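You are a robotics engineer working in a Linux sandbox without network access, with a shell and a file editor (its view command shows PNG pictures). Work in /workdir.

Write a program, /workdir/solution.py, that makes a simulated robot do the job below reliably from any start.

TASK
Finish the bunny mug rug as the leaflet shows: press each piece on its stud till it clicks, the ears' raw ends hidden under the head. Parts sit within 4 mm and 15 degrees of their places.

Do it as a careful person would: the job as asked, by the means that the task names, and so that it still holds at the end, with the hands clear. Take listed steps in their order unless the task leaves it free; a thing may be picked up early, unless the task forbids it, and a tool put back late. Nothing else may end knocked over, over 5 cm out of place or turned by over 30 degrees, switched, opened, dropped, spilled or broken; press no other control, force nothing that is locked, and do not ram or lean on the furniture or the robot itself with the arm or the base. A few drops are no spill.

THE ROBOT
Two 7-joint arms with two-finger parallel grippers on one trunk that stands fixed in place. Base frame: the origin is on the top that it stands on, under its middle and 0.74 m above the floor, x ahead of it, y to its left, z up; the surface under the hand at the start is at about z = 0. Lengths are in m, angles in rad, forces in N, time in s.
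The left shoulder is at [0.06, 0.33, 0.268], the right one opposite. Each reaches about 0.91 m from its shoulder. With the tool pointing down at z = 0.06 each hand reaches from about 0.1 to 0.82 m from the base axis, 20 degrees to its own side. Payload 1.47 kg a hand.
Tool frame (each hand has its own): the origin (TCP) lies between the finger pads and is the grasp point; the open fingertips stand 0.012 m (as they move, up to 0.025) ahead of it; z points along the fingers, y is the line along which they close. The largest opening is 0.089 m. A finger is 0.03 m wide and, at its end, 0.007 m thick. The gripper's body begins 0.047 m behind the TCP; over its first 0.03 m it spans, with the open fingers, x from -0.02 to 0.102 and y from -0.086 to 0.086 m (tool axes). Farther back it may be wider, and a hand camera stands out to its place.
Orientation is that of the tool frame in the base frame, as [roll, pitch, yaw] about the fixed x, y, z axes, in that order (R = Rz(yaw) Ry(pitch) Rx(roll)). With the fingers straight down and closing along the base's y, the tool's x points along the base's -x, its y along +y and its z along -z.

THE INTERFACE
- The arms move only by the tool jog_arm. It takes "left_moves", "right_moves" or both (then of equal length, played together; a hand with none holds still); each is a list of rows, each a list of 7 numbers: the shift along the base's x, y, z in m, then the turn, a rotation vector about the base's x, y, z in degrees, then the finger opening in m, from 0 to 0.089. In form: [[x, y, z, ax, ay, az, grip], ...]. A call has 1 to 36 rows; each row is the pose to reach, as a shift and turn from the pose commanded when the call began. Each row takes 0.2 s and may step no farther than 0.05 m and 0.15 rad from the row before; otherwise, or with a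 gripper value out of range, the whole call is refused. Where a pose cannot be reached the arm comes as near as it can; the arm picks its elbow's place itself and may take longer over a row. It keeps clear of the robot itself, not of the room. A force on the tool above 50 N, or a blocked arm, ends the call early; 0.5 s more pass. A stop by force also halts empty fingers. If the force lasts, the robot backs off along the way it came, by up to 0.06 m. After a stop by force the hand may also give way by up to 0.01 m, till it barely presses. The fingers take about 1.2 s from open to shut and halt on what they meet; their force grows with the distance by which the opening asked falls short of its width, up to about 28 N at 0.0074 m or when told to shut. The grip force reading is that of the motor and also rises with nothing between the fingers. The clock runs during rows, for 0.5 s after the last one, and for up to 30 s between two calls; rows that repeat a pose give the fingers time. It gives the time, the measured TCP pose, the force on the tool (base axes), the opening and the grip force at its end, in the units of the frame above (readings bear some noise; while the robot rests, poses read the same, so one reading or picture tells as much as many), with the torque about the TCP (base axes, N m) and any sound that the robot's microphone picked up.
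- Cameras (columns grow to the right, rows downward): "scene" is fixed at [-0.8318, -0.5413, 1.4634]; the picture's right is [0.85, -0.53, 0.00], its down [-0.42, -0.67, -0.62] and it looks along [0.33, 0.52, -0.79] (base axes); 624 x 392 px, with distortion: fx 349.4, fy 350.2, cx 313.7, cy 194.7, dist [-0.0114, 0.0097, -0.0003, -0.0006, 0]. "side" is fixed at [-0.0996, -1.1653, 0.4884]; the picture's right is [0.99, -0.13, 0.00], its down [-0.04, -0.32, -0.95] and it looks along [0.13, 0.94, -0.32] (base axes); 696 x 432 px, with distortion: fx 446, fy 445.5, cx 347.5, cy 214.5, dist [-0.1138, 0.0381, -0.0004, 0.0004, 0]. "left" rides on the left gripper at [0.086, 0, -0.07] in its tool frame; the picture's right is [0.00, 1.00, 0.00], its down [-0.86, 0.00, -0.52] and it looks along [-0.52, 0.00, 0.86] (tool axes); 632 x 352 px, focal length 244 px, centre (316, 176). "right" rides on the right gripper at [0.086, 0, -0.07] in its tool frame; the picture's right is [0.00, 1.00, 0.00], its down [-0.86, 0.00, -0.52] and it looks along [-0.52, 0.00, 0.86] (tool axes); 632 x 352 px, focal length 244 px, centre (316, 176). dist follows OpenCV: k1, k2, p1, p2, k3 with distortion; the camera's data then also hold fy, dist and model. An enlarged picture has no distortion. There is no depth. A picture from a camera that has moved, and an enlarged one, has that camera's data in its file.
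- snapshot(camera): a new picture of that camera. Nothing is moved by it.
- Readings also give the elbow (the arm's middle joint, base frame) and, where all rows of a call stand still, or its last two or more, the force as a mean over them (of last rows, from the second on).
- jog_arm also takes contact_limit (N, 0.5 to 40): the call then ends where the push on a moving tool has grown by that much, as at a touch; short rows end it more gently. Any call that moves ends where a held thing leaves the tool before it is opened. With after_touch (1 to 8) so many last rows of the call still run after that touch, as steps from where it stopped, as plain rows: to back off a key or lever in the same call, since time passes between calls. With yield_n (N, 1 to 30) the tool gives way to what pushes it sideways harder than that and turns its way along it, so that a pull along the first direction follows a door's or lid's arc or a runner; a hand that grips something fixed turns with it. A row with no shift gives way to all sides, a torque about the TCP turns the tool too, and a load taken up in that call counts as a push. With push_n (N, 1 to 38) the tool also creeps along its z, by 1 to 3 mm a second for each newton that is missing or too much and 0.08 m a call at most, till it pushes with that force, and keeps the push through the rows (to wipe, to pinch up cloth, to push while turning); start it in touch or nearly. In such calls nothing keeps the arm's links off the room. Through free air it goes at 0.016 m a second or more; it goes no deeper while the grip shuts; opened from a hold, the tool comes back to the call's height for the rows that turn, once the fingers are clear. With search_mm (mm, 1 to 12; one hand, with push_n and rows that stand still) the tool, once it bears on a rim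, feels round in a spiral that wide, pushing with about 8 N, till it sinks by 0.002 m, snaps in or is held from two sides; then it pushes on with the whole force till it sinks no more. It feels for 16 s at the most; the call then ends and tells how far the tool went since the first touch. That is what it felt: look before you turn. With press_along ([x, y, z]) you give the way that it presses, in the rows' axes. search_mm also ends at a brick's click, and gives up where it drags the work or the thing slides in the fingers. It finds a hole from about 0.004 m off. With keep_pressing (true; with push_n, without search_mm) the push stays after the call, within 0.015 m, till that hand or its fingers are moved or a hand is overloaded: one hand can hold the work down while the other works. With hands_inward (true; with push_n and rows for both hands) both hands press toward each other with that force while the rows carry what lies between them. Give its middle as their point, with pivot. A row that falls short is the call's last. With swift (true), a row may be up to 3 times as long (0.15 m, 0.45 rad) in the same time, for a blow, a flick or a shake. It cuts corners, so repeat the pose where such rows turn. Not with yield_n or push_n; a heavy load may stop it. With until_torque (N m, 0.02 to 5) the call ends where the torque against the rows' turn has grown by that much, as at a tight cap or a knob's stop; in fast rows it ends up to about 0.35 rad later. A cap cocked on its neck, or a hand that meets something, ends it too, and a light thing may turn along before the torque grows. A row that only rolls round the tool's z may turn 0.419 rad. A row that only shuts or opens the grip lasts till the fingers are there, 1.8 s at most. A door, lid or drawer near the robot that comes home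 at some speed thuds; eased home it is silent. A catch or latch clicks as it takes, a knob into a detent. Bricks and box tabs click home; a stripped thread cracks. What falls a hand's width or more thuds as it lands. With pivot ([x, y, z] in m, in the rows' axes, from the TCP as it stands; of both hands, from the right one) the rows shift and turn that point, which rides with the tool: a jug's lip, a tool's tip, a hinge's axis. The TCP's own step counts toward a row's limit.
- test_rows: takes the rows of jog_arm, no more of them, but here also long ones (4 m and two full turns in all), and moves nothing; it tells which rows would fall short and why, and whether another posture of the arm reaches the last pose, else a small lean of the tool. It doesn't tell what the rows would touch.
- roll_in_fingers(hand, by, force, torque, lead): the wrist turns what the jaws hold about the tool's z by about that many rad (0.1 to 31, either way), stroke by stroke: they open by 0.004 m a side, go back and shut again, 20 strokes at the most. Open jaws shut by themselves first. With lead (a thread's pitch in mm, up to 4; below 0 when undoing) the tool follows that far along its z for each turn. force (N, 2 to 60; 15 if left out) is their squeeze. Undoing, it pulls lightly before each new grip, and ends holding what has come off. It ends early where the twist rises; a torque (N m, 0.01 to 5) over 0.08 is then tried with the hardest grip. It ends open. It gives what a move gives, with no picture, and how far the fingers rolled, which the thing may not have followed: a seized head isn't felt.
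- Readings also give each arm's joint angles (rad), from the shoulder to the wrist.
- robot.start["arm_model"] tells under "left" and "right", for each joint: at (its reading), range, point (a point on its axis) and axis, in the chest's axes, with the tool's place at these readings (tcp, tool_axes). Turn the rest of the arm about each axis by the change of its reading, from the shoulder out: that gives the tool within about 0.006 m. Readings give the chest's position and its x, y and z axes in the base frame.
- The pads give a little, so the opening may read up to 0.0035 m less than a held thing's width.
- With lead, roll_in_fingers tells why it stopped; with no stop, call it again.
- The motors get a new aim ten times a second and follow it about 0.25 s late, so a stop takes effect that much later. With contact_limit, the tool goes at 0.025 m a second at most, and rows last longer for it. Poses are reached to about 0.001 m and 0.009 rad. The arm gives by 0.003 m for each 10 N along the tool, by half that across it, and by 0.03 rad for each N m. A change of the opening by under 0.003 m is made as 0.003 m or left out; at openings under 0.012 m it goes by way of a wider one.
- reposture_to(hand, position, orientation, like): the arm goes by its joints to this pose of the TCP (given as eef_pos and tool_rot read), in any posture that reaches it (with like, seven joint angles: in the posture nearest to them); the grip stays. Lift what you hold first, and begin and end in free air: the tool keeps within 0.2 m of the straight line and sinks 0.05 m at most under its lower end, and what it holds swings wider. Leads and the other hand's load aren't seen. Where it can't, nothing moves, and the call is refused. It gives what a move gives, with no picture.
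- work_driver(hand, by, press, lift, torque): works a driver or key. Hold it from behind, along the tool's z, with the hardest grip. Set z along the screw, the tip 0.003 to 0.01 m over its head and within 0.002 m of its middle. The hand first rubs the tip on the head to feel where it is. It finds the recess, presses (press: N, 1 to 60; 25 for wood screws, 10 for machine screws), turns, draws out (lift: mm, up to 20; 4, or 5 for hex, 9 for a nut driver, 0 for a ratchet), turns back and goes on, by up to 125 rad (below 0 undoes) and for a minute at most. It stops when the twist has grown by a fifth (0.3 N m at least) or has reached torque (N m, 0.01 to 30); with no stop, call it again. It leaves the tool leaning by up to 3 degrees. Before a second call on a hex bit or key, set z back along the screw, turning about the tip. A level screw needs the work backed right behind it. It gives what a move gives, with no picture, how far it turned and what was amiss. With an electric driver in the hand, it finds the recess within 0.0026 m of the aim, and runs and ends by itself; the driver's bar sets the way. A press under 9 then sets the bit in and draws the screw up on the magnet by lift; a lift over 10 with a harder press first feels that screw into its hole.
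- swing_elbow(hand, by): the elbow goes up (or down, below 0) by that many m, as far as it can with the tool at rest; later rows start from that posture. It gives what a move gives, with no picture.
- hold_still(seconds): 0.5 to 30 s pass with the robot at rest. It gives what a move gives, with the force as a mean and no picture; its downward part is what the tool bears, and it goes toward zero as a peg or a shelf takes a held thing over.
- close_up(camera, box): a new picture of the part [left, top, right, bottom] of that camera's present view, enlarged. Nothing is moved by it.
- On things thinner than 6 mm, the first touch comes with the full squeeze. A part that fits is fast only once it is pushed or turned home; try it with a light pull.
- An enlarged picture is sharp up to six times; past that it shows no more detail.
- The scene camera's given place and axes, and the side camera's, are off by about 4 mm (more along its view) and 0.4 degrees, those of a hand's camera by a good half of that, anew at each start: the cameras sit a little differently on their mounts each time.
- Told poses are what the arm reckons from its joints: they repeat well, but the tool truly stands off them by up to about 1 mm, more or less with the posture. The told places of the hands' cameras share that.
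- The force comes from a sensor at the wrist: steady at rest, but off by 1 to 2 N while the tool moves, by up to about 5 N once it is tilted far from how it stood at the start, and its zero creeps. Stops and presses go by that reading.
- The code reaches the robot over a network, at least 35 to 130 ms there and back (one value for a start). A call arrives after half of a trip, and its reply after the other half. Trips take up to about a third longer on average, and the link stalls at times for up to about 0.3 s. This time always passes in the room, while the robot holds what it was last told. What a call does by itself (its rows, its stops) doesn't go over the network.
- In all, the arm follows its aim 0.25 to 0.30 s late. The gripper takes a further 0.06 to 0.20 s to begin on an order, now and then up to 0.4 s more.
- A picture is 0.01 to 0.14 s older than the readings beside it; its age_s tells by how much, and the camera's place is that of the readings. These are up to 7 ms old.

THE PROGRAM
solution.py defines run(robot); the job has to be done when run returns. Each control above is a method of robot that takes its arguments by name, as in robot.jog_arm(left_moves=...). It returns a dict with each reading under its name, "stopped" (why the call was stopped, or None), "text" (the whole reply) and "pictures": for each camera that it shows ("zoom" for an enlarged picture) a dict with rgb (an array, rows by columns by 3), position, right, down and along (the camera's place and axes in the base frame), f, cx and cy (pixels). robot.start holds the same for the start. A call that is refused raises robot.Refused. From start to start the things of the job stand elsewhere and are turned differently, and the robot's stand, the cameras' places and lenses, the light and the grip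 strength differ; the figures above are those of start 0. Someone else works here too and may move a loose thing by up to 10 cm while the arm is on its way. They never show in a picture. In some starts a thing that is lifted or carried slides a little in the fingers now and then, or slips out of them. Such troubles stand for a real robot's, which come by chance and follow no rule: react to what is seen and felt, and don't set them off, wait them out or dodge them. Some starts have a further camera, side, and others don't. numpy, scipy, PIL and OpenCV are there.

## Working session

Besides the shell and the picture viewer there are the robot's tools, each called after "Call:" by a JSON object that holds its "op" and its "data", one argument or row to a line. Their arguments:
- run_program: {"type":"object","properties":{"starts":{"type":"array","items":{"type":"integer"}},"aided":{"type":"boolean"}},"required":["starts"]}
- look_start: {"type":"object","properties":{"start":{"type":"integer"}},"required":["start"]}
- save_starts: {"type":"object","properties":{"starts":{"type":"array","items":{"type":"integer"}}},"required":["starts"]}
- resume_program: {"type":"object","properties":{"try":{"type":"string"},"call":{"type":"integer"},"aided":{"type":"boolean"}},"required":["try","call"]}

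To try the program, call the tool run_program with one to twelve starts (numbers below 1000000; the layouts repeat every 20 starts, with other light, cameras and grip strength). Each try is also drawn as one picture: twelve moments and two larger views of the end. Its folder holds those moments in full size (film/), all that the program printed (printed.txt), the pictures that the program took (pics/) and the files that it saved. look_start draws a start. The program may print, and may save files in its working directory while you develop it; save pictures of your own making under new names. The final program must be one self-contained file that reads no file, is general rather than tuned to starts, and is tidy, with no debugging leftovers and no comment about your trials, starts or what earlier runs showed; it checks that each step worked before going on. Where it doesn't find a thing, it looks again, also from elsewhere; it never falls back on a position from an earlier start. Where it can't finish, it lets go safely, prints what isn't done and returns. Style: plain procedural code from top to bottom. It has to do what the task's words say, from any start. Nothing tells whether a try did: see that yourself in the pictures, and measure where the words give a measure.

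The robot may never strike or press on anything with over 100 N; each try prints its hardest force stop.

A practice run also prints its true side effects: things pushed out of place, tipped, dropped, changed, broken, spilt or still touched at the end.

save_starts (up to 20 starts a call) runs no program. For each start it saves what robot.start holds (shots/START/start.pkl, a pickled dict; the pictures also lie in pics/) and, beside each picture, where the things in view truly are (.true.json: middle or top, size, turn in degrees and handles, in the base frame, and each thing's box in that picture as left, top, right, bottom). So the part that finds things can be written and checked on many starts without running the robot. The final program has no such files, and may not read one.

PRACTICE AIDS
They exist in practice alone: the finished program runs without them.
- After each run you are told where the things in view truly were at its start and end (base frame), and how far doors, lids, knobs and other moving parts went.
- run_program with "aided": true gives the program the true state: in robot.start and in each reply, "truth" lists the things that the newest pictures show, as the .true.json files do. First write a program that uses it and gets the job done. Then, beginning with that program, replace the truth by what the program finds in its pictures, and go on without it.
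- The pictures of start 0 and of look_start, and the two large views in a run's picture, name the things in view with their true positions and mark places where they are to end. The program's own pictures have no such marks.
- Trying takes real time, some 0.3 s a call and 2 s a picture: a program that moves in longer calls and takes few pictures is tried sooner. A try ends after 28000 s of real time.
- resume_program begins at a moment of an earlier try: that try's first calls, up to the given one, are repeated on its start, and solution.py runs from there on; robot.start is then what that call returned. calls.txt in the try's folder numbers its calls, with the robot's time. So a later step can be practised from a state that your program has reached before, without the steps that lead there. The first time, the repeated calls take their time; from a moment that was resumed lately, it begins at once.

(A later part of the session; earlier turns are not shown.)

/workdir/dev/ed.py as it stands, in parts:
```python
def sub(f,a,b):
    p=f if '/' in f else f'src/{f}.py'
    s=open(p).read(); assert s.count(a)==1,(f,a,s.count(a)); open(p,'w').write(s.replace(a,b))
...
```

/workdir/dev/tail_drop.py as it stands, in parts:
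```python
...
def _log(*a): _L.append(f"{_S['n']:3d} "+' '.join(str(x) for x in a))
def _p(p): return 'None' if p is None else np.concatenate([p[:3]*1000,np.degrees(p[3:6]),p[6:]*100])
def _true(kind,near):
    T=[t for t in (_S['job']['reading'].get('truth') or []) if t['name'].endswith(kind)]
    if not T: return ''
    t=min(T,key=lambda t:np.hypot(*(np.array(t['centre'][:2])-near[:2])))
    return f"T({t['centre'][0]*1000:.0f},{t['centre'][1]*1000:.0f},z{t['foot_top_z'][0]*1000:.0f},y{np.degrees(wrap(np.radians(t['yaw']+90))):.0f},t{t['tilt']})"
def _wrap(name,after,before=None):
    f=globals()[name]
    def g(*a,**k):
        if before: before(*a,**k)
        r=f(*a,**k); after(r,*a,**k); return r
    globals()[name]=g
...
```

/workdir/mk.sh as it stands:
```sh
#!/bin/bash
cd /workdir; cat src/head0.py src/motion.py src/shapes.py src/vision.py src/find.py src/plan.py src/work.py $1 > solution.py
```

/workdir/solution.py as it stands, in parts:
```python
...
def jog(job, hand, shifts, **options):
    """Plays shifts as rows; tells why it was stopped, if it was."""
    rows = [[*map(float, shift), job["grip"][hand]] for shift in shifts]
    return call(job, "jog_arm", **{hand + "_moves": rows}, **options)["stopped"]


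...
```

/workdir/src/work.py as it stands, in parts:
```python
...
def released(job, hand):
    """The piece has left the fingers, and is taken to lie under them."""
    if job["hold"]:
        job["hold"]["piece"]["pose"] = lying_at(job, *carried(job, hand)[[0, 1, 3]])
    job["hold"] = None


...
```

```bash
cd /workdir; cat src/work.py; echo ------; cat dev/tail.py; echo -----; cat dev/droptail.py; echo ----; cat odd lg dev/ed.py
```

```text
# ---------------------------------------------------------------- handling the pieces

def keep_in_hand(job, hand, piece, pose):
    here, axes = tool(job, hand)
    turn = axes.T @ Rotation.from_euler("ZYX", pose[3:6]).as_matrix()
    job["hold"] = dict(piece=piece, offset=(pose[:3] - here) @ axes, turn=turn, stretch=pose[6:])


def carried(job, hand):
    """The pose of the piece in the fingers."""
    (here, axes), hold = tool(job, hand), job["hold"]
    angles = Rotation.from_matrix(axes @ hold["turn"]).as_euler("ZYX")
    return np.concatenate([here + axes @ hold["offset"], angles, hold["stretch"]])


def released(job, hand):
    """The piece has left the fingers, and is taken to lie under them."""
    if job["hold"]:
        job["hold"]["piece"]["pose"] = lying_at(job, *carried(job, hand)[[0, 1, 3]])
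    job["hold"] = None


def holding(job, hand):
    reading = job["reading"]
    return bool(job["hold"]) and reading[hand + "_width"] > 0.006 and reading[hand + "_gripper_force"] > 1.5


def push_on(job, hand):
    """The upward force on the tool."""
    return job["reading"][hand + "_wrist_force"][2]


def socket_of(kind, pose):
    return placed(pose, np.array([SHAPES[kind]["socket"], 0, 0]))


def lower(job, hand, position, axes, step, limit):
    """Goes down till the tool touches something or is there."""
    for _ in range(3):
        before = tool(job, hand)[0][2]
        if move(job, hand, (position, axes), step=step, contact_limit=limit) or before - tool(job, hand)[0][2] < 0.001:
            break


def let_go(job, hand, opening):
    released(job, hand)
    set_grip(job, hand, opening)
    here, axes = tool(job, hand)
    move(job, hand, (here + [0, 0, 0.015], axes), step=0.005)


def approach(job, step, piece):
    """Hovers over a piece and looks at it, till the grasp that suits it best is the one at hand."""
    kind, seen_from, settled = piece["kind"], None, False
    for attempt in range(6):
        grasp = choose_grasp(job, step, piece)
        if grasp is None:
            return None
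        hand, guess = grasp["hand"], piece["pose"]
        way = shift_to(job, hand, grasp["hover"], grasp["axes"])
        at_hand = settled and np.linalg.norm(way[:3]) < 0.02 and np.linalg.norm(way[3:]) < 20
        if hand == seen_from and (at_hand or attempt > 2):
            return grasp
        call_up(job, hand)
        if hand not in job["mount"] and not calibrate(job, hand):
            return None
        job["grip"][hand] = min(grasp["opening"] + 0.012, WIDEST)
        if not travel(job, hand, grasp["hover"], grasp["axes"], HOVER):
            job["failed"].append(grasp)
            continue
        view = covered(look_at(job, hand, kind, guess), twins(job, kind))
        pose = locate(view, kind, guess, (0.003 if guess[2] > MAT_TOP else 0.0003, 0.08, 0.08, 0, 0))
        if pose is None:
            job["mistaken"] += [(kind, guess)] * (piece["found"] is guess)
            return None
        piece["pose"], seen_from = lying_at(job, *pose[[0, 1, 3]]), hand
        settled = abs(piece["pose"][2] - guess[2]) < 0.004
    return None


def pick(job, piece, grasp):
    """Takes a piece up; tells whether it is in the fingers, and nothing hangs from it."""
    hand, position, axes, pose = grasp["hand"], grasp["position"], grasp["axes"], grasp["pose"]
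    opening = job["grip"][hand] = min(grasp["opening"], WIDEST)
    move(job, hand, (at_height(position, grasp["hover"][2]), axes), (position + [0, 0, 0.035], axes))
    idle = push_on(job, hand)
    lower(job, hand, position, axes, 0.004, 4)
    short = shift_to(job, hand, position, axes)[:3]
    if np.hypot(*short[:2]) < 0.003 and -short[2] < (0.002 if grasp["fits"] else 0.01):
        set_grip(job, hand, grasp["width"] - SQUEEZE)
        squash = min((job["reading"][hand + "_width"] + 0.0005) / grasp["width"] - 1, 0)
        across = Rotation.from_euler("z", -pose[3]).apply(axes[:, 1])[:2]
        keep_in_hand(job, hand, piece, np.append(pose[:6], squash * across ** 2 * ("soft" in SHAPES[piece["kind"]])))
    if holding(job, hand):
        if grasp["fits"]:
            see_held(job, hand, piece)
        move(job, hand, (position + [0, 0, 0.015], axes), step=0.005)
        move(job, hand, (at_height(position, max(position[2] + 0.025, CARRY)), axes))
        if holding(job, hand) and (grasp["fits"] or idle - push_on(job, hand) < TOO_HEAVY):
            return True
        if job["hold"]:
            lower(job, hand, position, axes, 0.004, 4)
    job["failed"].append(grasp)
    let_go(job, hand, opening)
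    return False


def see_held(job, hand, piece):
    """Looks at how the piece sits in the fingers; tells whether it has stayed where it last was."""
    kind, before = piece["kind"], carried(job, hand)
    give = 0.03 * ("soft" in SHAPES[kind])
    pose = confirm(look_at(job, hand, kind, before), kind, before, (0.0003, 0.02, 0.01, give, give))
    if pose is not None:
        keep_in_hand(job, hand, piece, pose)
    return pose is not None and abs((pose[:3] - before[:3]) @ tool(job, hand)[1][:, 0]) < 0.0018


def see_seat(job, hand, step, pose):
    """Looks past a step's piece, which has this pose, at what bears its stud; gives the pose that it is to have, or None."""
    kind, guess = step["on"], base_of(job, step)
    view = covered(look_at(job, hand, kind, guess), lying_on(job, kind) + [(step["kind"], pose)])
    tilt = 0.001 / span_of(kind)
    base = confirm(view, kind, guess, (0.001, tilt, tilt, 0, 0))
    if base is None:
        job["known"] = False
        return None
    if kind == "rug":
        job["rug"] = flat_pose(*base[:4])
    return seat_on(base, step)


def over_seat(job, hand, kind, target, dip=0.0):
    """The tool pose that brings the held piece to that pose, socket on stud, with its socket's end tipped down by dip."""
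    here, now = tool(job, hand)
    pose = carried(job, hand)
    yaw = yaw_and_lean(now)[0] + wrap(target[3] - pose[3])
    axes = upright(yaw, -dip * np.cos(yaw - target[3]))
    return socket_of(kind, target) - axes @ now.T @ (socket_of(kind, pose) - here), axes


def put_down(job, step, piece, hand, tip=0.0):
    """Lays the held piece on a free spot of the mat, tipped over by that angle."""
    lean = yaw_and_lean(tool(job, hand)[1])[1]
    position, axes = free_spot(job, step, piece, hand, tip)
    above = position + [0, 0, 0.03 + 0.03 * tip], upright(yaw_and_lean(axes)[0], lean)
    travel(job, hand, *above, CARRY)
    if tip:
        move(job, hand, (above[0], axes), (position + [0, 0, 0.02], axes))
    if job["hold"]:
        lower(job, hand, position, axes, 0.003, 3)
    let_go(job, hand, job["reading"][hand + "_width"] + 0.014)
    if tip:
        move(job, hand, (above[0], axes), above)


def set_on_stud(job, step, piece, grasp):
    """Carries the piece over its stud, lines it up by sight and lets it down; tells whether it got that far."""
    hand, kind = grasp["hand"], step["kind"]
    position, axes = over_seat(job, hand, kind, seat(job, step))
    if not travel(job, hand, at_height(position, CARRY), axes, CARRY):
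        job["failed"].append(grasp)
        return False
    for height, dip in ((0.013, 0.0), (0.008, step["dip"])):
        target = see_seat(job, hand, step, carried(job, hand)) if holding(job, hand) else None
        if target is None or not see_held(job, hand, piece):
            return False
        position, axes = over_seat(job, hand, kind, target, dip)
        level = at_height(position, tool(job, hand)[0][2])
        if not move(job, hand, (level, axes), (position + [0, 0, height], axes), step=0.01):
            return False
    floor = target[2] + step["floor"] + tip_reach(job["reading"][hand + "_width"])
    lower(job, hand, at_height(position, max(position[2] - 0.002, floor)), axes, 0.002, 3)
    if tool(job, hand)[0][2] > max(position[2] + 0.0045, floor + 0.002):
        job["upset"].add(kind)
        return False
    let_go(job, hand, grasp["width"] + 0.004)
    piece["pose"] = target
    return True


def press(job, hand, position, axes):
    """Pushes down step by step, keeping to the spot, till a click or a firm push; then eases off the way that it came."""
    clicks, pushed, idle = job["clicks"], np.zeros(6), push_on(job, hand)
    while job["clicks"] == clicks and push_on(job, hand) - idle < FIRM_PUSH and pushed[2] > -0.03:
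        shift = shift_to(job, hand, at_height(position, tool(job, hand)[0][2] - 0.0025), axes)
        pushed += shift
        if jog(job, hand, [shift / 2, shift, shift]):
            break
    jog(job, hand, [-pushed * share for share in (0.25, 0.5, 0.75, 1.0)] + [[0, 0, rise, 0, 0, 0] - pushed for rise in (0.003, 0.01, 0.02)])


def press_home(job, step, piece, hand):
    """Checks that the piece sits on its stud, the right way round, and presses it with the fingertips; tells whether it clicked."""
    kind, clicks, axes = step["kind"], job["clicks"], upright(yaw_and_lean(tool(job, hand)[1])[0])
    job["grip"][hand] = min(job["grip"][hand] + 0.02, WIDEST)
    move(job, hand, (piece["pose"][:3] + [0, 0, 0.075], axes))
    target = see_seat(job, hand, step, piece["pose"])
    pose = confirm(look_at(job, hand, kind, piece["pose"]), kind, piece["pose"] + 0.001 * np.eye(8)[2], (0.0005, 0.03, 0.03, 0, 0))
    if target is None or pose is None:
        return False
    piece["pose"] = lying_at(job, *pose[[0, 1, 3]])
    twist = abs(wrap(pose[3] - target[3]))
    if np.hypot(*(socket_of(kind, pose) - socket_of(kind, target))[:2]) > 0.0025 or twist > (0.05 if kind == "ear" else 0.12):
        return False
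    spot = placed(target, np.array([SHAPES[kind]["socket"] + step["press"], 0, 0]))
    position = at_height(spot, top_of(kind, target) + tip_reach(step["spread"]))
    set_grip(job, hand, step["spread"])
    move(job, hand, (at_height(position, tool(job, hand)[0][2]), axes), (position + [0, 0, 0.009], axes))
    lower(job, hand, position - [0, 0, 0.002], axes, 0.002, 3)
    if job["clicks"] == clicks:
        press(job, hand, position, axes)
    return job["clicks"] > clicks


def try_step(job, step):
    """One go at a step: fits its piece, moves it to where it can be taken better, or rights it."""
    kind, place = step["kind"], seat(job, step)
    pieces = [piece for piece in job["loose"] if piece["kind"] == kind]
    piece = min(pieces, key=lambda piece: np.hypot(*(piece["pose"] - place)[:2]))
    grasp, tip = approach(job, step, piece), 0.0
    if grasp is None:
        job["known"] = False
        return
    hand = grasp["hand"]
    if grasp["fits"] and kind in job["upset"] and "gloss" in SHAPES[kind]:
        dome = dome_direction(job, hand, piece)
        if dome[2] < 1:
            grasp, tip = tipping_grasp(job, hand, piece, dome), 1.3 if dome[2] else 1.1
            travel(job, hand, grasp["hover"], grasp["axes"], HOVER)
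    if not pick(job, piece, grasp):
        return
    clicks = job["clicks"]
    if grasp["fits"] and set_on_stud(job, step, piece, grasp):
        if job["clicks"] > clicks or press_home(job, step, piece, hand):
            job["loose"] = [other for other in job["loose"] if other is not piece]
            job["done"].append(step)
        else:
            job["upset"].add(kind)
    elif job["hold"]:
        put_down(job, step, piece, hand, tip)


def do_step(job, step):
    """Tries a step till its piece has clicked, looking the table over whenever something isn't where it was."""
    for _ in range(TRIES):
        if not job["known"]:
            survey(job)
        if job["known"]:
            try_step(job, step)
        if step in job["done"]:
            return True
    return False


def inspect(job):
    """Looks at the finished work from above; gives the names of the pieces that aren't seen in their places."""
    hand, amiss = job["hand"], []
    axes = upright(SIDE[hand] * np.pi / 2, 0.35)
    job["grip"][hand] = WIDEST
    travel(job, hand, seat(job, STEPS[2])[:3] + [0, 0, 0.17] - axes @ CAMERA_AT, axes)
    view = covered(look_at(job, hand, "rug", job["rug"]), lying_on(job, "rug"))
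    rug = confirm(view, "rug", job["rug"], (0.001, 0, 0, 0, 0))
    if rug is None:
        return ["rug"]
    job["rug"] = rug
    for step in STEPS:
        kind, target = step["kind"], seat(job, step)
        higher = [(other, pose) for other, pose in assembly(job) if pose[2] > target[2] + 0.005]
        pose = confirm(covered(look_at(job, hand, kind, target), higher), kind, target, (0.0005, 0.02, 0.02, 0, 0))
        if pose is None or np.linalg.norm((pose - target)[:3]) > 0.004 or abs(wrap(pose[3] - target[3])) > np.radians(15):
            amiss.append(step["name"])
    return amiss


def clear_off(job):
    """Sets down whatever is still in the fingers and takes the hand away from the work."""
    hand = job["hand"]
    if job["hold"]:
        here, axes = tool(job, hand)
        lower(job, hand, at_height(here, tip_reach(0)), axes, 0.004, 3)
        let_go(job, hand, job["grip"][hand] + 2 * SQUEEZE)
    park(job, hand)


def run(robot):
    job = dict(robot=robot, reading=robot.start, hand="left", grip=dict.fromkeys(SIDE, WIDEST), hold=None, clicks=0,
               foot={hand: np.array(robot.start["arm_model"][hand]["point"][0][:2]) for hand in SIDE}, mount={},
               leaflet=0.5, known=False, surveys=0, loose=[], done=[], failed=[], mistaken=[], upset=set())
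    try:
        if all(do_step(job, step) for step in STEPS):
            amiss = inspect(job)
            print("Every piece has clicked;", "not seen in place: " + ", ".join(amiss) if amiss else "all are in place.")
    except robot.Refused as refusal:
        print("The robot refused a call:", refusal)
    with suppress(robot.Refused):
        clear_off(job)
    if len(job["done"]) < len(STEPS):
        print("Not done:", ", ".join(step["name"] for step in STEPS if step not in job["done"]))
------


import pickle as _pk, traceback as _tb
np.set_printoptions(suppress=True,linewidth=220,precision=1)
_L=[];_S=dict(n=0,job=None,pics=[])
def _log(*a): _L.append(f"{_S['n']:3d} "+' '.join(str(x) for x in a))
def _p(p): return 'None' if p is None else np.concatenate([p[:3]*1000,np.degrees(p[3:6]),p[6:]*100])
def _true(kind,near):
    T=[t for t in (_S['job']['reading'].get('truth') or []) if t['name'].endswith(kind)]
    if not T: return ''
    t=min(T,key=lambda t:np.hypot(*(np.array(t['centre'][:2])-near[:2])))
    return f"T({t['centre'][0]*1000:.0f},{t['centre'][1]*1000:.0f},z{t['foot_top_z'][0]*1000:.0f},y{np.degrees(wrap(np.radians(t['yaw']+90))):.0f},t{t['tilt']})"
def _wrap(name,after,before=None):
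    f=globals()[name]
    def g(*a,**k):
        if before: before(*a,**k)
        r=f(*a,**k); after(r,*a,**k); return r
    globals()[name]=g
def _st(job,h): r=job['reading']; return f"F{np.array(r[h+'_wrist_force'])} w{r[h+'_width']*1000:.1f} g{r[h+'_gripper_force']}"
_wrap('candidates',lambda r,*a,**k:_S.update(c=r[0][0]))
_S['ms']=[0]
_wrap('fit',lambda r,*a,**k:(_S['ms'].append(r[1]),_S.update(m=int(100*max(_S['ms'][-3:])))))
def _lk(r,job,hand,*a,**k):
    P=job['reading']['pictures']; _S['pics'].append(dict(n=_S['n'],hand=hand,tool=tool(job,hand),w=job['reading'][hand+'_width'],mount=job['mount'].get(hand,np.zeros(6)),truth=job['reading'].get('truth')))
_wrap('look',_lk)
def _lc(r,view,kind,guess,doubt):
    _S['pics'][-1].update(kind=kind,guess=_S.get('g') if _S.get('g') is not None else guess,doubt=doubt,found=r,coarse=_S.get('g') is not None)
    g=_S['pics'][-1]['guess']
    _log('  locate' if _S.get('g') is not None else '  seat' if doubt[0]==0.001 and r is not None and _S['m']>45 else '  see',kind,'None' if r is None else _p(r-g)[:6],'@',_p(g)[:4].round().astype(int),f"s{_S['c']:.2f} m" if _S.get('g') is not None else 'm',_S['m'],_true(kind,g))
_wrap('confirm',_lc)
def _ld(r,view,kind,guess,doubt):
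    if 'kind' not in _S['pics'][-1]:
        _S['pics'][-1].update(kind=kind,guess=guess,doubt=doubt,found=None,coarse=True); _log('  locate',kind,'LOW',f"s{_S['c']:.2f}",_p(guess)[:4],_true(kind,guess))
    _S['g']=None
_wrap('locate',_ld,lambda view,kind,guess,doubt:_S.update(g=guess))
def _cl(r,job,control,**k):
    h=[l for l in r['text'].splitlines() if 'heard' in l]
    if control=='reposture_to' or (h and control!='jog_arm'): _log('   !',control,h,job['reading'][k.get('hand','left')+'_joint angles'])
_wrap('call',_cl)

_wrap('survey',lambda r,job:_log('SURVEY',job['known'],'rug',_p(job['rug'])[:4] if 'rug' in job else '','mat',job['mat'].min(0)*1000,job['mat'].max(0)*1000,' '.join(f"{p['kind']}({p['pose'][0]*1000:.0f},{p['pose'][1]*1000:.0f})" for p in job['loose'])))
_wrap('calibrate',lambda r,job,hand:_log('cal',hand,r,_p(job['rug'])[:4],job['mount'].get(hand,np.zeros(6))*1000,int(100*_S['ms'][-1])))
_wrap('travel',lambda r,job,hand,p,A,*a:r or _log('TRAVEL FAILED',hand,p*1000,np.degrees(yaw_and_lean(A)),shift_to(job,hand,p,A)*[1000,1000,1000,1,1,1],job['reading'][hand+'_joint angles']))
def _ap(r,job,step,piece):
    if r is None: return _log(' approach None')
    y,l=yaw_and_lean(r['axes']); d,_,w=posture(job,r['hand'],r['position'],y)
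    _log(' grasp',r['hand'],'fits' if r['fits'] else 'SHIFT',f"r{d:.3f} wrist{np.degrees(w):.0f} lean{l:.2f} W{r['width']*1000:.1f}")
_wrap('approach',_ap)
_wrap('pick',lambda r,job,piece,g:_log(' pick',r,_st(job,g['hand'])))
_wrap('lower',lambda r,job,hand,p,A,*a:_log('  lower left',-shift_to(job,hand,p,A)[:3]*1000,_st(job,hand)))
_wrap('put_down',lambda r,job,step,piece,hand:_log(' put down',_p(piece['pose'])[:4]))
_wrap('press_home',lambda r,*a:_log(' press_home',r))
_wrap('press',lambda r,job,hand,*a:_log('  press',_S['f']),lambda *a:_S.update(f=[]))
_wrap('try_step',lambda r,job,step:(_log(' ->',step in job['done'],'t',job['reading'].get('time_s')),_save()),lambda job,step:_log('STEP',step['name']))
def _jog(r,job,hand,shifts,**k):
    _S.setdefault('f',[]).append(round(job['reading'][hand+'_wrist_force'][2]))
    h=[l for l in job['reading']['text'].splitlines() if 'heard' in l]
    if h or (r and 'contact_limit' not in k): _log('   !',r,h)
_wrap('jog',_jog)
_wrap('call_up',lambda *a:0,lambda job,hand:_S.update(job=job))
class _Count:
    def __init__(s,r): s.r=r
    def __getattr__(s,n):
        a=getattr(s.r,n)
        if n in('start','Refused'): return a
        def g(*x,**k): _S['n']+=1; return a(*x,**k)
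        return g
def _save():
    open('log.txt','w').write('\n'.join(_L)+'\n'); _pk.dump(_S['pics'],open('looks.pkl','wb'))
_run=run
TRIES=6
def run(robot):
    try: _run(_Count(robot))
    except Exception: _log(_tb.format_exc()); print(_tb.format_exc()[-200:])
    _save(); print('calls',_S['n'],'surveys',_S['job']['surveys'],'steps',sum(' STEP' in l for l in _L))
-----


# ---- drop test: lets go of each piece in mid-carry
_rng=np.random.default_rng()
_D=dict(armed=False,count={},max=2)
_sos=set_on_stud
def set_on_stud(job,step,piece,grasp):
    if _D['count'].get(step['name'],0)>=_D['max']: return _sos(job,step,piece,grasp)
    _D['count'][step['name']]=_D['count'].get(step['name'],0)+1
    hand=grasp['hand']; position,axes=over_seat(job,hand,step['kind'],seat(job,step))
    here,now=tool(job,hand)
    enter,leave=(np.array([np.clip(p[0],0.30,job['leaflet']-0.11),p[1],CARRY]) for p in(here,position))
    poses=path(job,hand,((enter,now),(leave,axes),(at_height(position,CARRY),axes)),0.035)[:33]
    k=int(_rng.integers(0,len(poses)))
    poses=(poses+poses[-1:]*3)[:k+3]
    g=job['grip'][hand]
    rows=[[*map(float,shift_to(job,hand,*p)),g if i<k else min(g+0.03,WIDEST)] for i,p in enumerate(poses)]
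    call(job,'jog_arm',**{hand+'_moves':rows})
    p=carried(job,hand)
    jog(job,hand,np.zeros((5,6)))
    call(job,'snapshot',camera='scene')
    _log('DROP',step['kind'],_p(p)[:4].round(),'rug',_p(job['rug'])[:2].round(),_true(step['kind'],p))
    _S['pics'].append(dict(n=_S['n'],hand=hand,tool=tool(job,hand),w=0,mount=np.zeros(6),truth=job['reading'].get('truth')))
    return False
_ds=do_step
def do_step(job,step):
    if step['on']=='head' and STEPS[2] not in job['done']: return True
    if not _ds(job,step): _log('GAVE UP',step['name']); print('gave up',step['name'])
    return True
def inspect(job): return []
TRIES=9
----
#!/usr/bin/env python3
# prints only what is unusual in a run's log
import sys,re
for run in sys.argv[1:]:
    print('==',run); step=''
    L=[re.sub(r'\s+',' ',l).strip().replace('[ ','[').replace(' ]',']') for l in open(f'/workdir/runs/{run}/log.txt')]
    prev=''
    for l in L:
        w=l.split()
        if len(w)<2 or not w[0].isdigit(): print(l[:150]); continue
        k=w[1]; show=False
        if k=='STEP': step=' '.join(w[2:]); continue
        if k=='SURVEY': show=int(w[0])>45; l=' '.join(w[:3])+' '+l.split(']')[-1]
        elif k in('locate','see','seat'):
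            m=re.search(r'\bm (\d+)',l); d=re.search(r'\[([^\]]*)\]',l)
            show='None' in l or 'LOW' in l or (m and int(m.group(1))<50) or (k=='see' and max(abs(float(x)) for x in d.group(1).split()[:2])>1.75)
        elif k=='grasp': show='SHIFT' in l
        elif k=='lower': z=float(re.search(r'\[([^\]]*)\]',l).group(1).split()[2]); show=z>5.5
        elif k in('pick','press_home'): show='False' in l
        elif k=='cal': show='False' in l or int(w[-1])<60
        elif k=='press': f=eval(l[l.index('['):]); show=max(f)>27
        elif k=='!': show=not re.search(r"! None \['heard: snap'\]$",l) and not (prev=='lower' and step=='head' or step=='head' and 'left the tool' in l and "w30" in last)
        elif k=='put': show=True
        elif k!='->': show=True
        if k=='lower': last=l
        if show: print(f'[{step}]',l[:150].replace('; the commanded pose is now the measured one',''))
        prev=k
#!/bin/bash
# lg RUN [from] [to]
grep -v "  seat " runs/$1/log.txt | sed 's/  */ /g; s/ 0\. 0\. \]/]/; s/\[ /[/g; s/ \]/]/g' | cut -c1-${W:-170} | awk -v a=${2:-0} -v b=${3:-99999} '($1+0>=a && $1+0<=b) || $1+0==0'
def sub(f,a,b):
    p=f if '/' in f else f'src/{f}.py'
    s=open(p).read(); assert s.count(a)==1,(f,a,s.count(a)); open(p,'w').write(s.replace(a,b))
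def func(f,name,text):
    import re
    p=f'src/{f}.py'; s=open(p).read(); a=s.index(f'def {name}(')
    m=re.search(r'\n\n\n(?=\S)|\Z',s[a:]); open(p,'w').write(s[:a]+text.strip('\n')+('\n' if m.group()=='' else '')+s[a+m.start():])
```

```bash
cd /workdir; python3 - <<'E'
exec(open('dev/ed.py').read())
sub('dev/tail.py',"_wrap('put_down',lambda r,job,step,piece,hand:_log(' put down',_p(piece['pose'])[:4]))",
"_wrap('put_down',lambda r,job,step,piece,hand,tip:_log(' put down',_p(piece['pose'])[:4],'tip',tip))\n_wrap('dome_direction',lambda r,job,hand,piece:_log(' dome',np.round(r*10),_p(piece['pose'])[:2],_true(piece['kind'],piece['pose'])))")
sub('dev/tail.py',"TRIES=6\n","")
sub('dev/droptail.py',"    jog(job,hand,np.zeros((5,6)))\n","    jog(job,hand,np.zeros((5,6)))\n    job['upset'].add(step['kind']); released(job,hand)\n")
sub('dev/droptail.py',"TRIES=9\n","TRIES=12\n")
E
cat dev/tail.py dev/droptail.py > dev/tail_drop.py; ./mk.sh dev/tail.py; python3 -m pyflakes solution.py 2>/dev/null; python3 -c "import solution"
```

```text
(no output)
```

Call:
{"op": "run_program", "data": {
  "starts": [13,0,16,17,18,19],
  "aided": true
}}

```text
start 13: the program ran to its end; ended at 1074 s after 612 calls; force stops 0; side effects: none; picture: runs/026_start13/film.png
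truly, at the start (base frame, m): padded floral ear middle [0.422, 0.152, 0.008], turned 6.0 degrees; padded floral ear middle [0.287, -0.468, 0.008], turned -25.0 degrees; felt paw middle [0.311, 0.086, 0.008], turned 168.0 degrees; felt paw middle [0.17, -0.222, 0.008], turned 150.0 degrees; dotted bow middle [0.498, 0.197, 0.008], turned -1.0 degrees; felt carrot middle [0.163, -0.456, 0.008], turned -124.0 degrees; felt bunny head middle [0.209, 0.179, 0.01], turned 107.0 degrees; button eye middle [0.185, -0.112, 0.008], turned 176.0 degrees; button nose middle [0.402, -0.494, 0.008], turned 53.0 degrees; bunny mug rug middle [0.337, -0.13, 0.014], turned -90.0 degrees; teal class mat middle [0.332, -0.13, 0.002], turned -90.0 degrees; leaflet middle [0.627, -0.13, 0.133], turned -90.0 degrees
truly, at the end (base frame, m): padded floral ear middle [0.389, -0.05, 0.015], turned -90.0 degrees; padded floral ear middle [0.389, -0.092, 0.015], turned -91.0 degrees; felt paw middle [0.311, 0.086, 0.008], turned 168.0 degrees; felt paw middle [0.17, -0.222, 0.008], turned 150.0 degrees; dotted bow middle [0.498, 0.197, 0.008], turned -1.0 degrees; felt carrot middle [0.163, -0.456, 0.008], turned -124.0 degrees; felt bunny head middle [0.308, -0.07, 0.028], turned -90.0 degrees; button eye middle [0.317, -0.051, 0.036], turned 116.0 degrees; button nose middle [0.301, -0.07, 0.036], turned 145.0 degrees; red fabric middle [0.264, -0.673, 0.021], its own corners [[0.326, -0.725, 0.014], [0.272, -0.579, 0.003], [0.265, -0.715, 0.045], [0.242, -0.832, 0.001]], 20% lying open
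Not done: right eye, left paw, right paw, carrot, bow
calls 612 surveys 4 steps 33

start 0: the program ran to its end; ended at 1066 s after 669 calls; force stops 0; side effects: none; picture: runs/026_start0/film.png
truly, at the start (base frame, m): padded floral ear middle [0.347, 0.319, 0.008], turned 81.0 degrees; padded floral ear middle [0.25, -0.36, 0.008], turned -135.0 degrees; felt paw middle [0.237, 0.078, 0.008], turned -52.0 degrees; felt paw middle [0.244, -0.227, 0.008], turned -134.0 degrees; dotted bow middle [0.306, 0.221, 0.008], turned 98.0 degrees; felt carrot middle [0.454, -0.411, 0.008], turned 101.0 degrees; felt bunny head middle [0.205, 0.17, 0.01], turned 79.0 degrees; button eye middle [0.503, -0.267, 0.008], turned 88.0 degrees; button eye middle [0.199, -0.085, 0.008], turned 29.0 degrees; button nose middle [0.517, -0.371, 0.008], turned -160.0 degrees; bunny mug rug middle [0.387, -0.03, 0.014], turned -90.0 degrees; leaflet middle [0.677, -0.03, 0.133], turned -90.0 degrees; teal class mat middle [0.382, -0.03, 0.002], turned -90.0 degrees
truly, at the end (base frame, m): padded floral ear middle [0.432, 0.074, 0.015], turned -89.0 degrees; padded floral ear middle [0.433, 0.031, 0.015], turned -89.0 degrees; felt paw middle [0.303, 0.096, 0.015], turned -88.0 degrees; felt paw middle [0.304, 0.004, 0.015], turned -89.0 degrees; dotted bow middle [0.304, 0.05, 0.015], turned -89.0 degrees; felt carrot middle [0.41, -0.022, 0.015], turned -90.0 degrees; felt bunny head middle [0.352, 0.051, 0.028], turned -89.0 degrees; button eye middle [0.36, 0.032, 0.036], turned 88.0 degrees; button eye middle [0.359, 0.07, 0.036], turned -59.0 degrees; button nose middle [0.345, 0.051, 0.036], turned -121.0 degrees; red fabric middle [0.314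, -0.573, 0.021], its own corners [[0.376, -0.625, 0.014], [0.322, -0.479, 0.003], [0.314, -0.615, 0.045], [0.292, -0.732, 0.001]], 20% lying open
Every piece has clicked; all are in place.
calls 669 surveys 3 steps 23

start 16: the program ran to its end; ended at 840 s after 549 calls; force stops 0; side effects: none; picture: runs/026_start16/film.png
truly, at the start (base frame, m): padded floral ear middle [0.45, 0.212, 0.008], turned -147.0 degrees; padded floral ear middle [0.421, -0.283, 0.008], turned -62.0 degrees; felt paw middle [0.228, 0.061, 0.008], turned -10.0 degrees; felt paw middle [0.279, -0.41, 0.008], turned -52.0 degrees; dotted bow middle [0.539, 0.253, 0.008], turned 128.0 degrees; felt carrot middle [0.244, -0.325, 0.008], turned 53.0 degrees; felt bunny head middle [0.326, 0.244, 0.01], turned -72.0 degrees; button eye middle [0.531, -0.015, 0.008], turned -121.0 degrees; button eye middle [0.284, -0.244, 0.008], turned 174.0 degrees; bunny mug rug middle [0.387, -0.08, 0.014], turned -90.0 degrees; teal class mat middle [0.382, -0.08, 0.002], turned -90.0 degrees; leaflet middle [0.677, -0.08, 0.133], turned -90.0 degrees
truly, at the end (base frame, m): padded floral ear middle [0.44, 0.006, 0.015], turned -90.0 degrees; padded floral ear middle [0.44, -0.036, 0.015], turned -89.0 degrees; felt paw middle [0.311, 0.031, 0.015], turned -90.0 degrees; felt paw middle [0.311, -0.061, 0.015], turned -91.0 degrees; dotted bow middle [0.311, -0.015, 0.015], turned -90.0 degrees; felt carrot middle [0.416, -0.089, 0.015], turned -85.0 degrees; felt bunny head middle [0.359, -0.015, 0.028], turned -90.0 degrees; button eye middle [0.367, 0.004, 0.036], turned -120.0 degrees; button eye middle [0.367, -0.034, 0.036], turned 173.0 degrees; button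 nose middle [0.352, -0.015, 0.036], turned -151.0 degrees; red fabric middle [0.314, -0.623, 0.021], its own corners [[0.376, -0.675, 0.014], [0.322, -0.529, 0.003], [0.314, -0.665, 0.045], [0.292, -0.782, 0.001]], 20% lying open
Every piece has clicked; all are in place.
calls 549 surveys 2 steps 16

start 17: the program ran to its end; ended at 940 s after 581 calls; force stops 0; side effects: none; picture: runs/026_start17/film.png
truly, at the start (base frame, m): padded floral ear middle [0.42, 0.182, 0.008], turned -82.0 degrees; padded floral ear middle [0.535, -0.291, 0.008], turned -76.0 degrees; felt paw middle [0.457, 0.342, 0.008], turned 122.0 degrees; felt paw middle [0.225, -0.29, 0.008], turned -135.0 degrees; dotted bow middle [0.352, 0.361, 0.007], turned 112.0 degrees; felt carrot middle [0.389, -0.368, 0.008], turned 178.0 degrees; felt bunny head middle [0.234, 0.243, 0.01], turned 36.0 degrees; button eye middle [0.529, -0.067, 0.008], turned -158.0 degrees; button eye middle [0.292, -0.369, 0.008], turned -85.0 degrees; button nose middle [0.439, -0.368, 0.008], turned 69.0 degrees; bunny mug rug middle [0.387, -0.03, 0.014], turned -90.0 degrees; teal class mat middle [0.382, -0.03, 0.002], turned -90.0 degrees; leaflet middle [0.677, -0.03, 0.133], turned -90.0 degrees
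truly, at the end (base frame, m): padded floral ear middle [0.444, 0.05, 0.015], turned -92.0 degrees; padded floral ear middle [0.444, 0.01, 0.015], turned -90.0 degrees; felt paw middle [0.315, 0.077, 0.015], turned -91.0 degrees; felt paw middle [0.315, -0.015, 0.015], turned -90.0 degrees; dotted bow middle [0.315, 0.031, 0.015], turned 90.0 degrees; felt carrot middle [0.42, -0.044, 0.015], turned -90.0 degrees; felt bunny head middle [0.363, 0.031, 0.028], turned -91.0 degrees; button eye middle [0.371, 0.05, 0.036], turned -159.0 degrees; button eye middle [0.371, 0.012, 0.036], turned -86.0 degrees; button nose middle [0.356, 0.031, 0.036], turned 158.0 degrees; red fabric middle [0.314, -0.573, 0.021], its own corners [[0.376, -0.625, 0.014], [0.322, -0.479, 0.003], [0.314, -0.615, 0.045], [0.292, -0.732, 0.001]], 20% lying open
Every piece has clicked; all are in place.
calls 581 surveys 2 steps 18

start 18: the program ran to its end; ended at 844 s after 533 calls; force stops 0; side effects: none; picture: runs/026_start18/film.png
truly, at the start (base frame, m): padded floral ear middle [0.436, 0.424, 0.008], turned -22.0 degrees; padded floral ear middle [0.451, -0.153, 0.008], turned -68.0 degrees; felt paw middle [0.517, 0.348, 0.008], turned -34.0 degrees; felt paw middle [0.248, -0.233, 0.008], turned -162.0 degrees; dotted bow middle [0.527, 0.24, 0.008], turned -126.0 degrees; felt carrot middle [0.189, -0.135, 0.008], turned 67.0 degrees; felt bunny head middle [0.302, 0.399, 0.01], turned 46.0 degrees; button eye middle [0.459, -0.292, 0.008], turned 94.0 degrees; bunny mug rug middle [0.387, 0.07, 0.014], turned -90.0 degrees; leaflet middle [0.677, 0.07, 0.133], turned -90.0 degrees; teal class mat middle [0.382, 0.07, 0.002], turned -90.0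 degrees
truly, at the end (base frame, m): padded floral ear middle [0.44, 0.152, 0.015], turned -90.0 degrees; padded floral ear middle [0.44, 0.111, 0.015], turned -90.0 degrees; felt paw middle [0.311, 0.178, 0.015], turned -90.0 degrees; felt paw middle [0.311, 0.086, 0.015], turned -90.0 degrees; dotted bow middle [0.311, 0.132, 0.015], turned -89.0 degrees; felt carrot middle [0.416, 0.058, 0.015], turned -89.0 degrees; felt bunny head middle [0.359, 0.132, 0.028], turned -90.0 degrees; button eye middle [0.367, 0.151, 0.036], turned -119.0 degrees; button eye middle [0.367, 0.113, 0.036], turned 93.0 degrees; button nose middle [0.352, 0.132, 0.036], turned -8.0 degrees; red fabric middle [0.314, -0.473, 0.021], its own corners [[0.376, -0.525, 0.014], [0.322, -0.379, 0.003], [0.314, -0.515, 0.045], [0.292, -0.632, 0.001]], 20% lying open
Every piece has clicked; all are in place.
calls 533 surveys 2 steps 16

start 19: the program ran to its end; ended at 687 s after 448 calls; force stops 0; side effects: none; picture: runs/026_start19/film.png
truly, at the start (base frame, m): padded floral ear middle [0.378, 0.35, 0.008], turned 12.0 degrees; padded floral ear middle [0.206, -0.068, 0.008], turned 31.0 degrees; felt paw middle [0.496, 0.3, 0.008], turned -140.0 degrees; felt paw middle [0.261, -0.273, 0.008], turned 158.0 degrees; dotted bow middle [0.294, 0.375, 0.008], turned 157.0 degrees; felt carrot middle [0.471, -0.243, 0.008], turned -73.0 degrees; felt bunny head middle [0.228, 0.247, 0.01], turned -67.0 degrees; button eye middle [0.376, -0.148, 0.008], turned -37.0 degrees; button eye middle [0.303, -0.35, 0.008], turned -30.0 degrees; button nose middle [0.511, -0.042, 0.008], turned 148.0 degrees; bunny mug rug middle [0.387, 0.02, 0.014], turned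 -90.0 degrees; teal class mat middle [0.382, 0.02, 0.002], turned -90.0 degrees; leaflet middle [0.677, 0.02, 0.133], turned -90.0 degrees
truly, at the end (base frame, m): padded floral ear middle [0.44, 0.101, 0.015], turned -90.0 degrees; padded floral ear middle [0.44, 0.06, 0.015], turned -89.0 degrees; felt paw middle [0.311, 0.126, 0.015], turned -90.0 degrees; felt paw middle [0.311, 0.034, 0.015], turned -89.0 degrees; dotted bow middle [0.311, 0.08, 0.015], turned 91.0 degrees; felt carrot middle [0.417, 0.006, 0.015], turned -90.0 degrees; felt bunny head middle [0.359, 0.08, 0.028], turned -90.0 degrees; button eye middle [0.367, 0.099, 0.036], turned -127.0 degrees; button eye middle [0.367, 0.061, 0.036], turned 56.0 degrees; button nose middle [0.352, 0.08, 0.036], turned -123.0 degrees; red fabric middle [0.314, -0.523, 0.021], its own corners [[0.376, -0.575, 0.014], [0.322, -0.429, 0.003], [0.314, -0.565, 0.045], [0.292, -0.682, 0.001]], 20% lying open
Every piece has clicked; all are in place.
calls 448 surveys 1 steps 11
```

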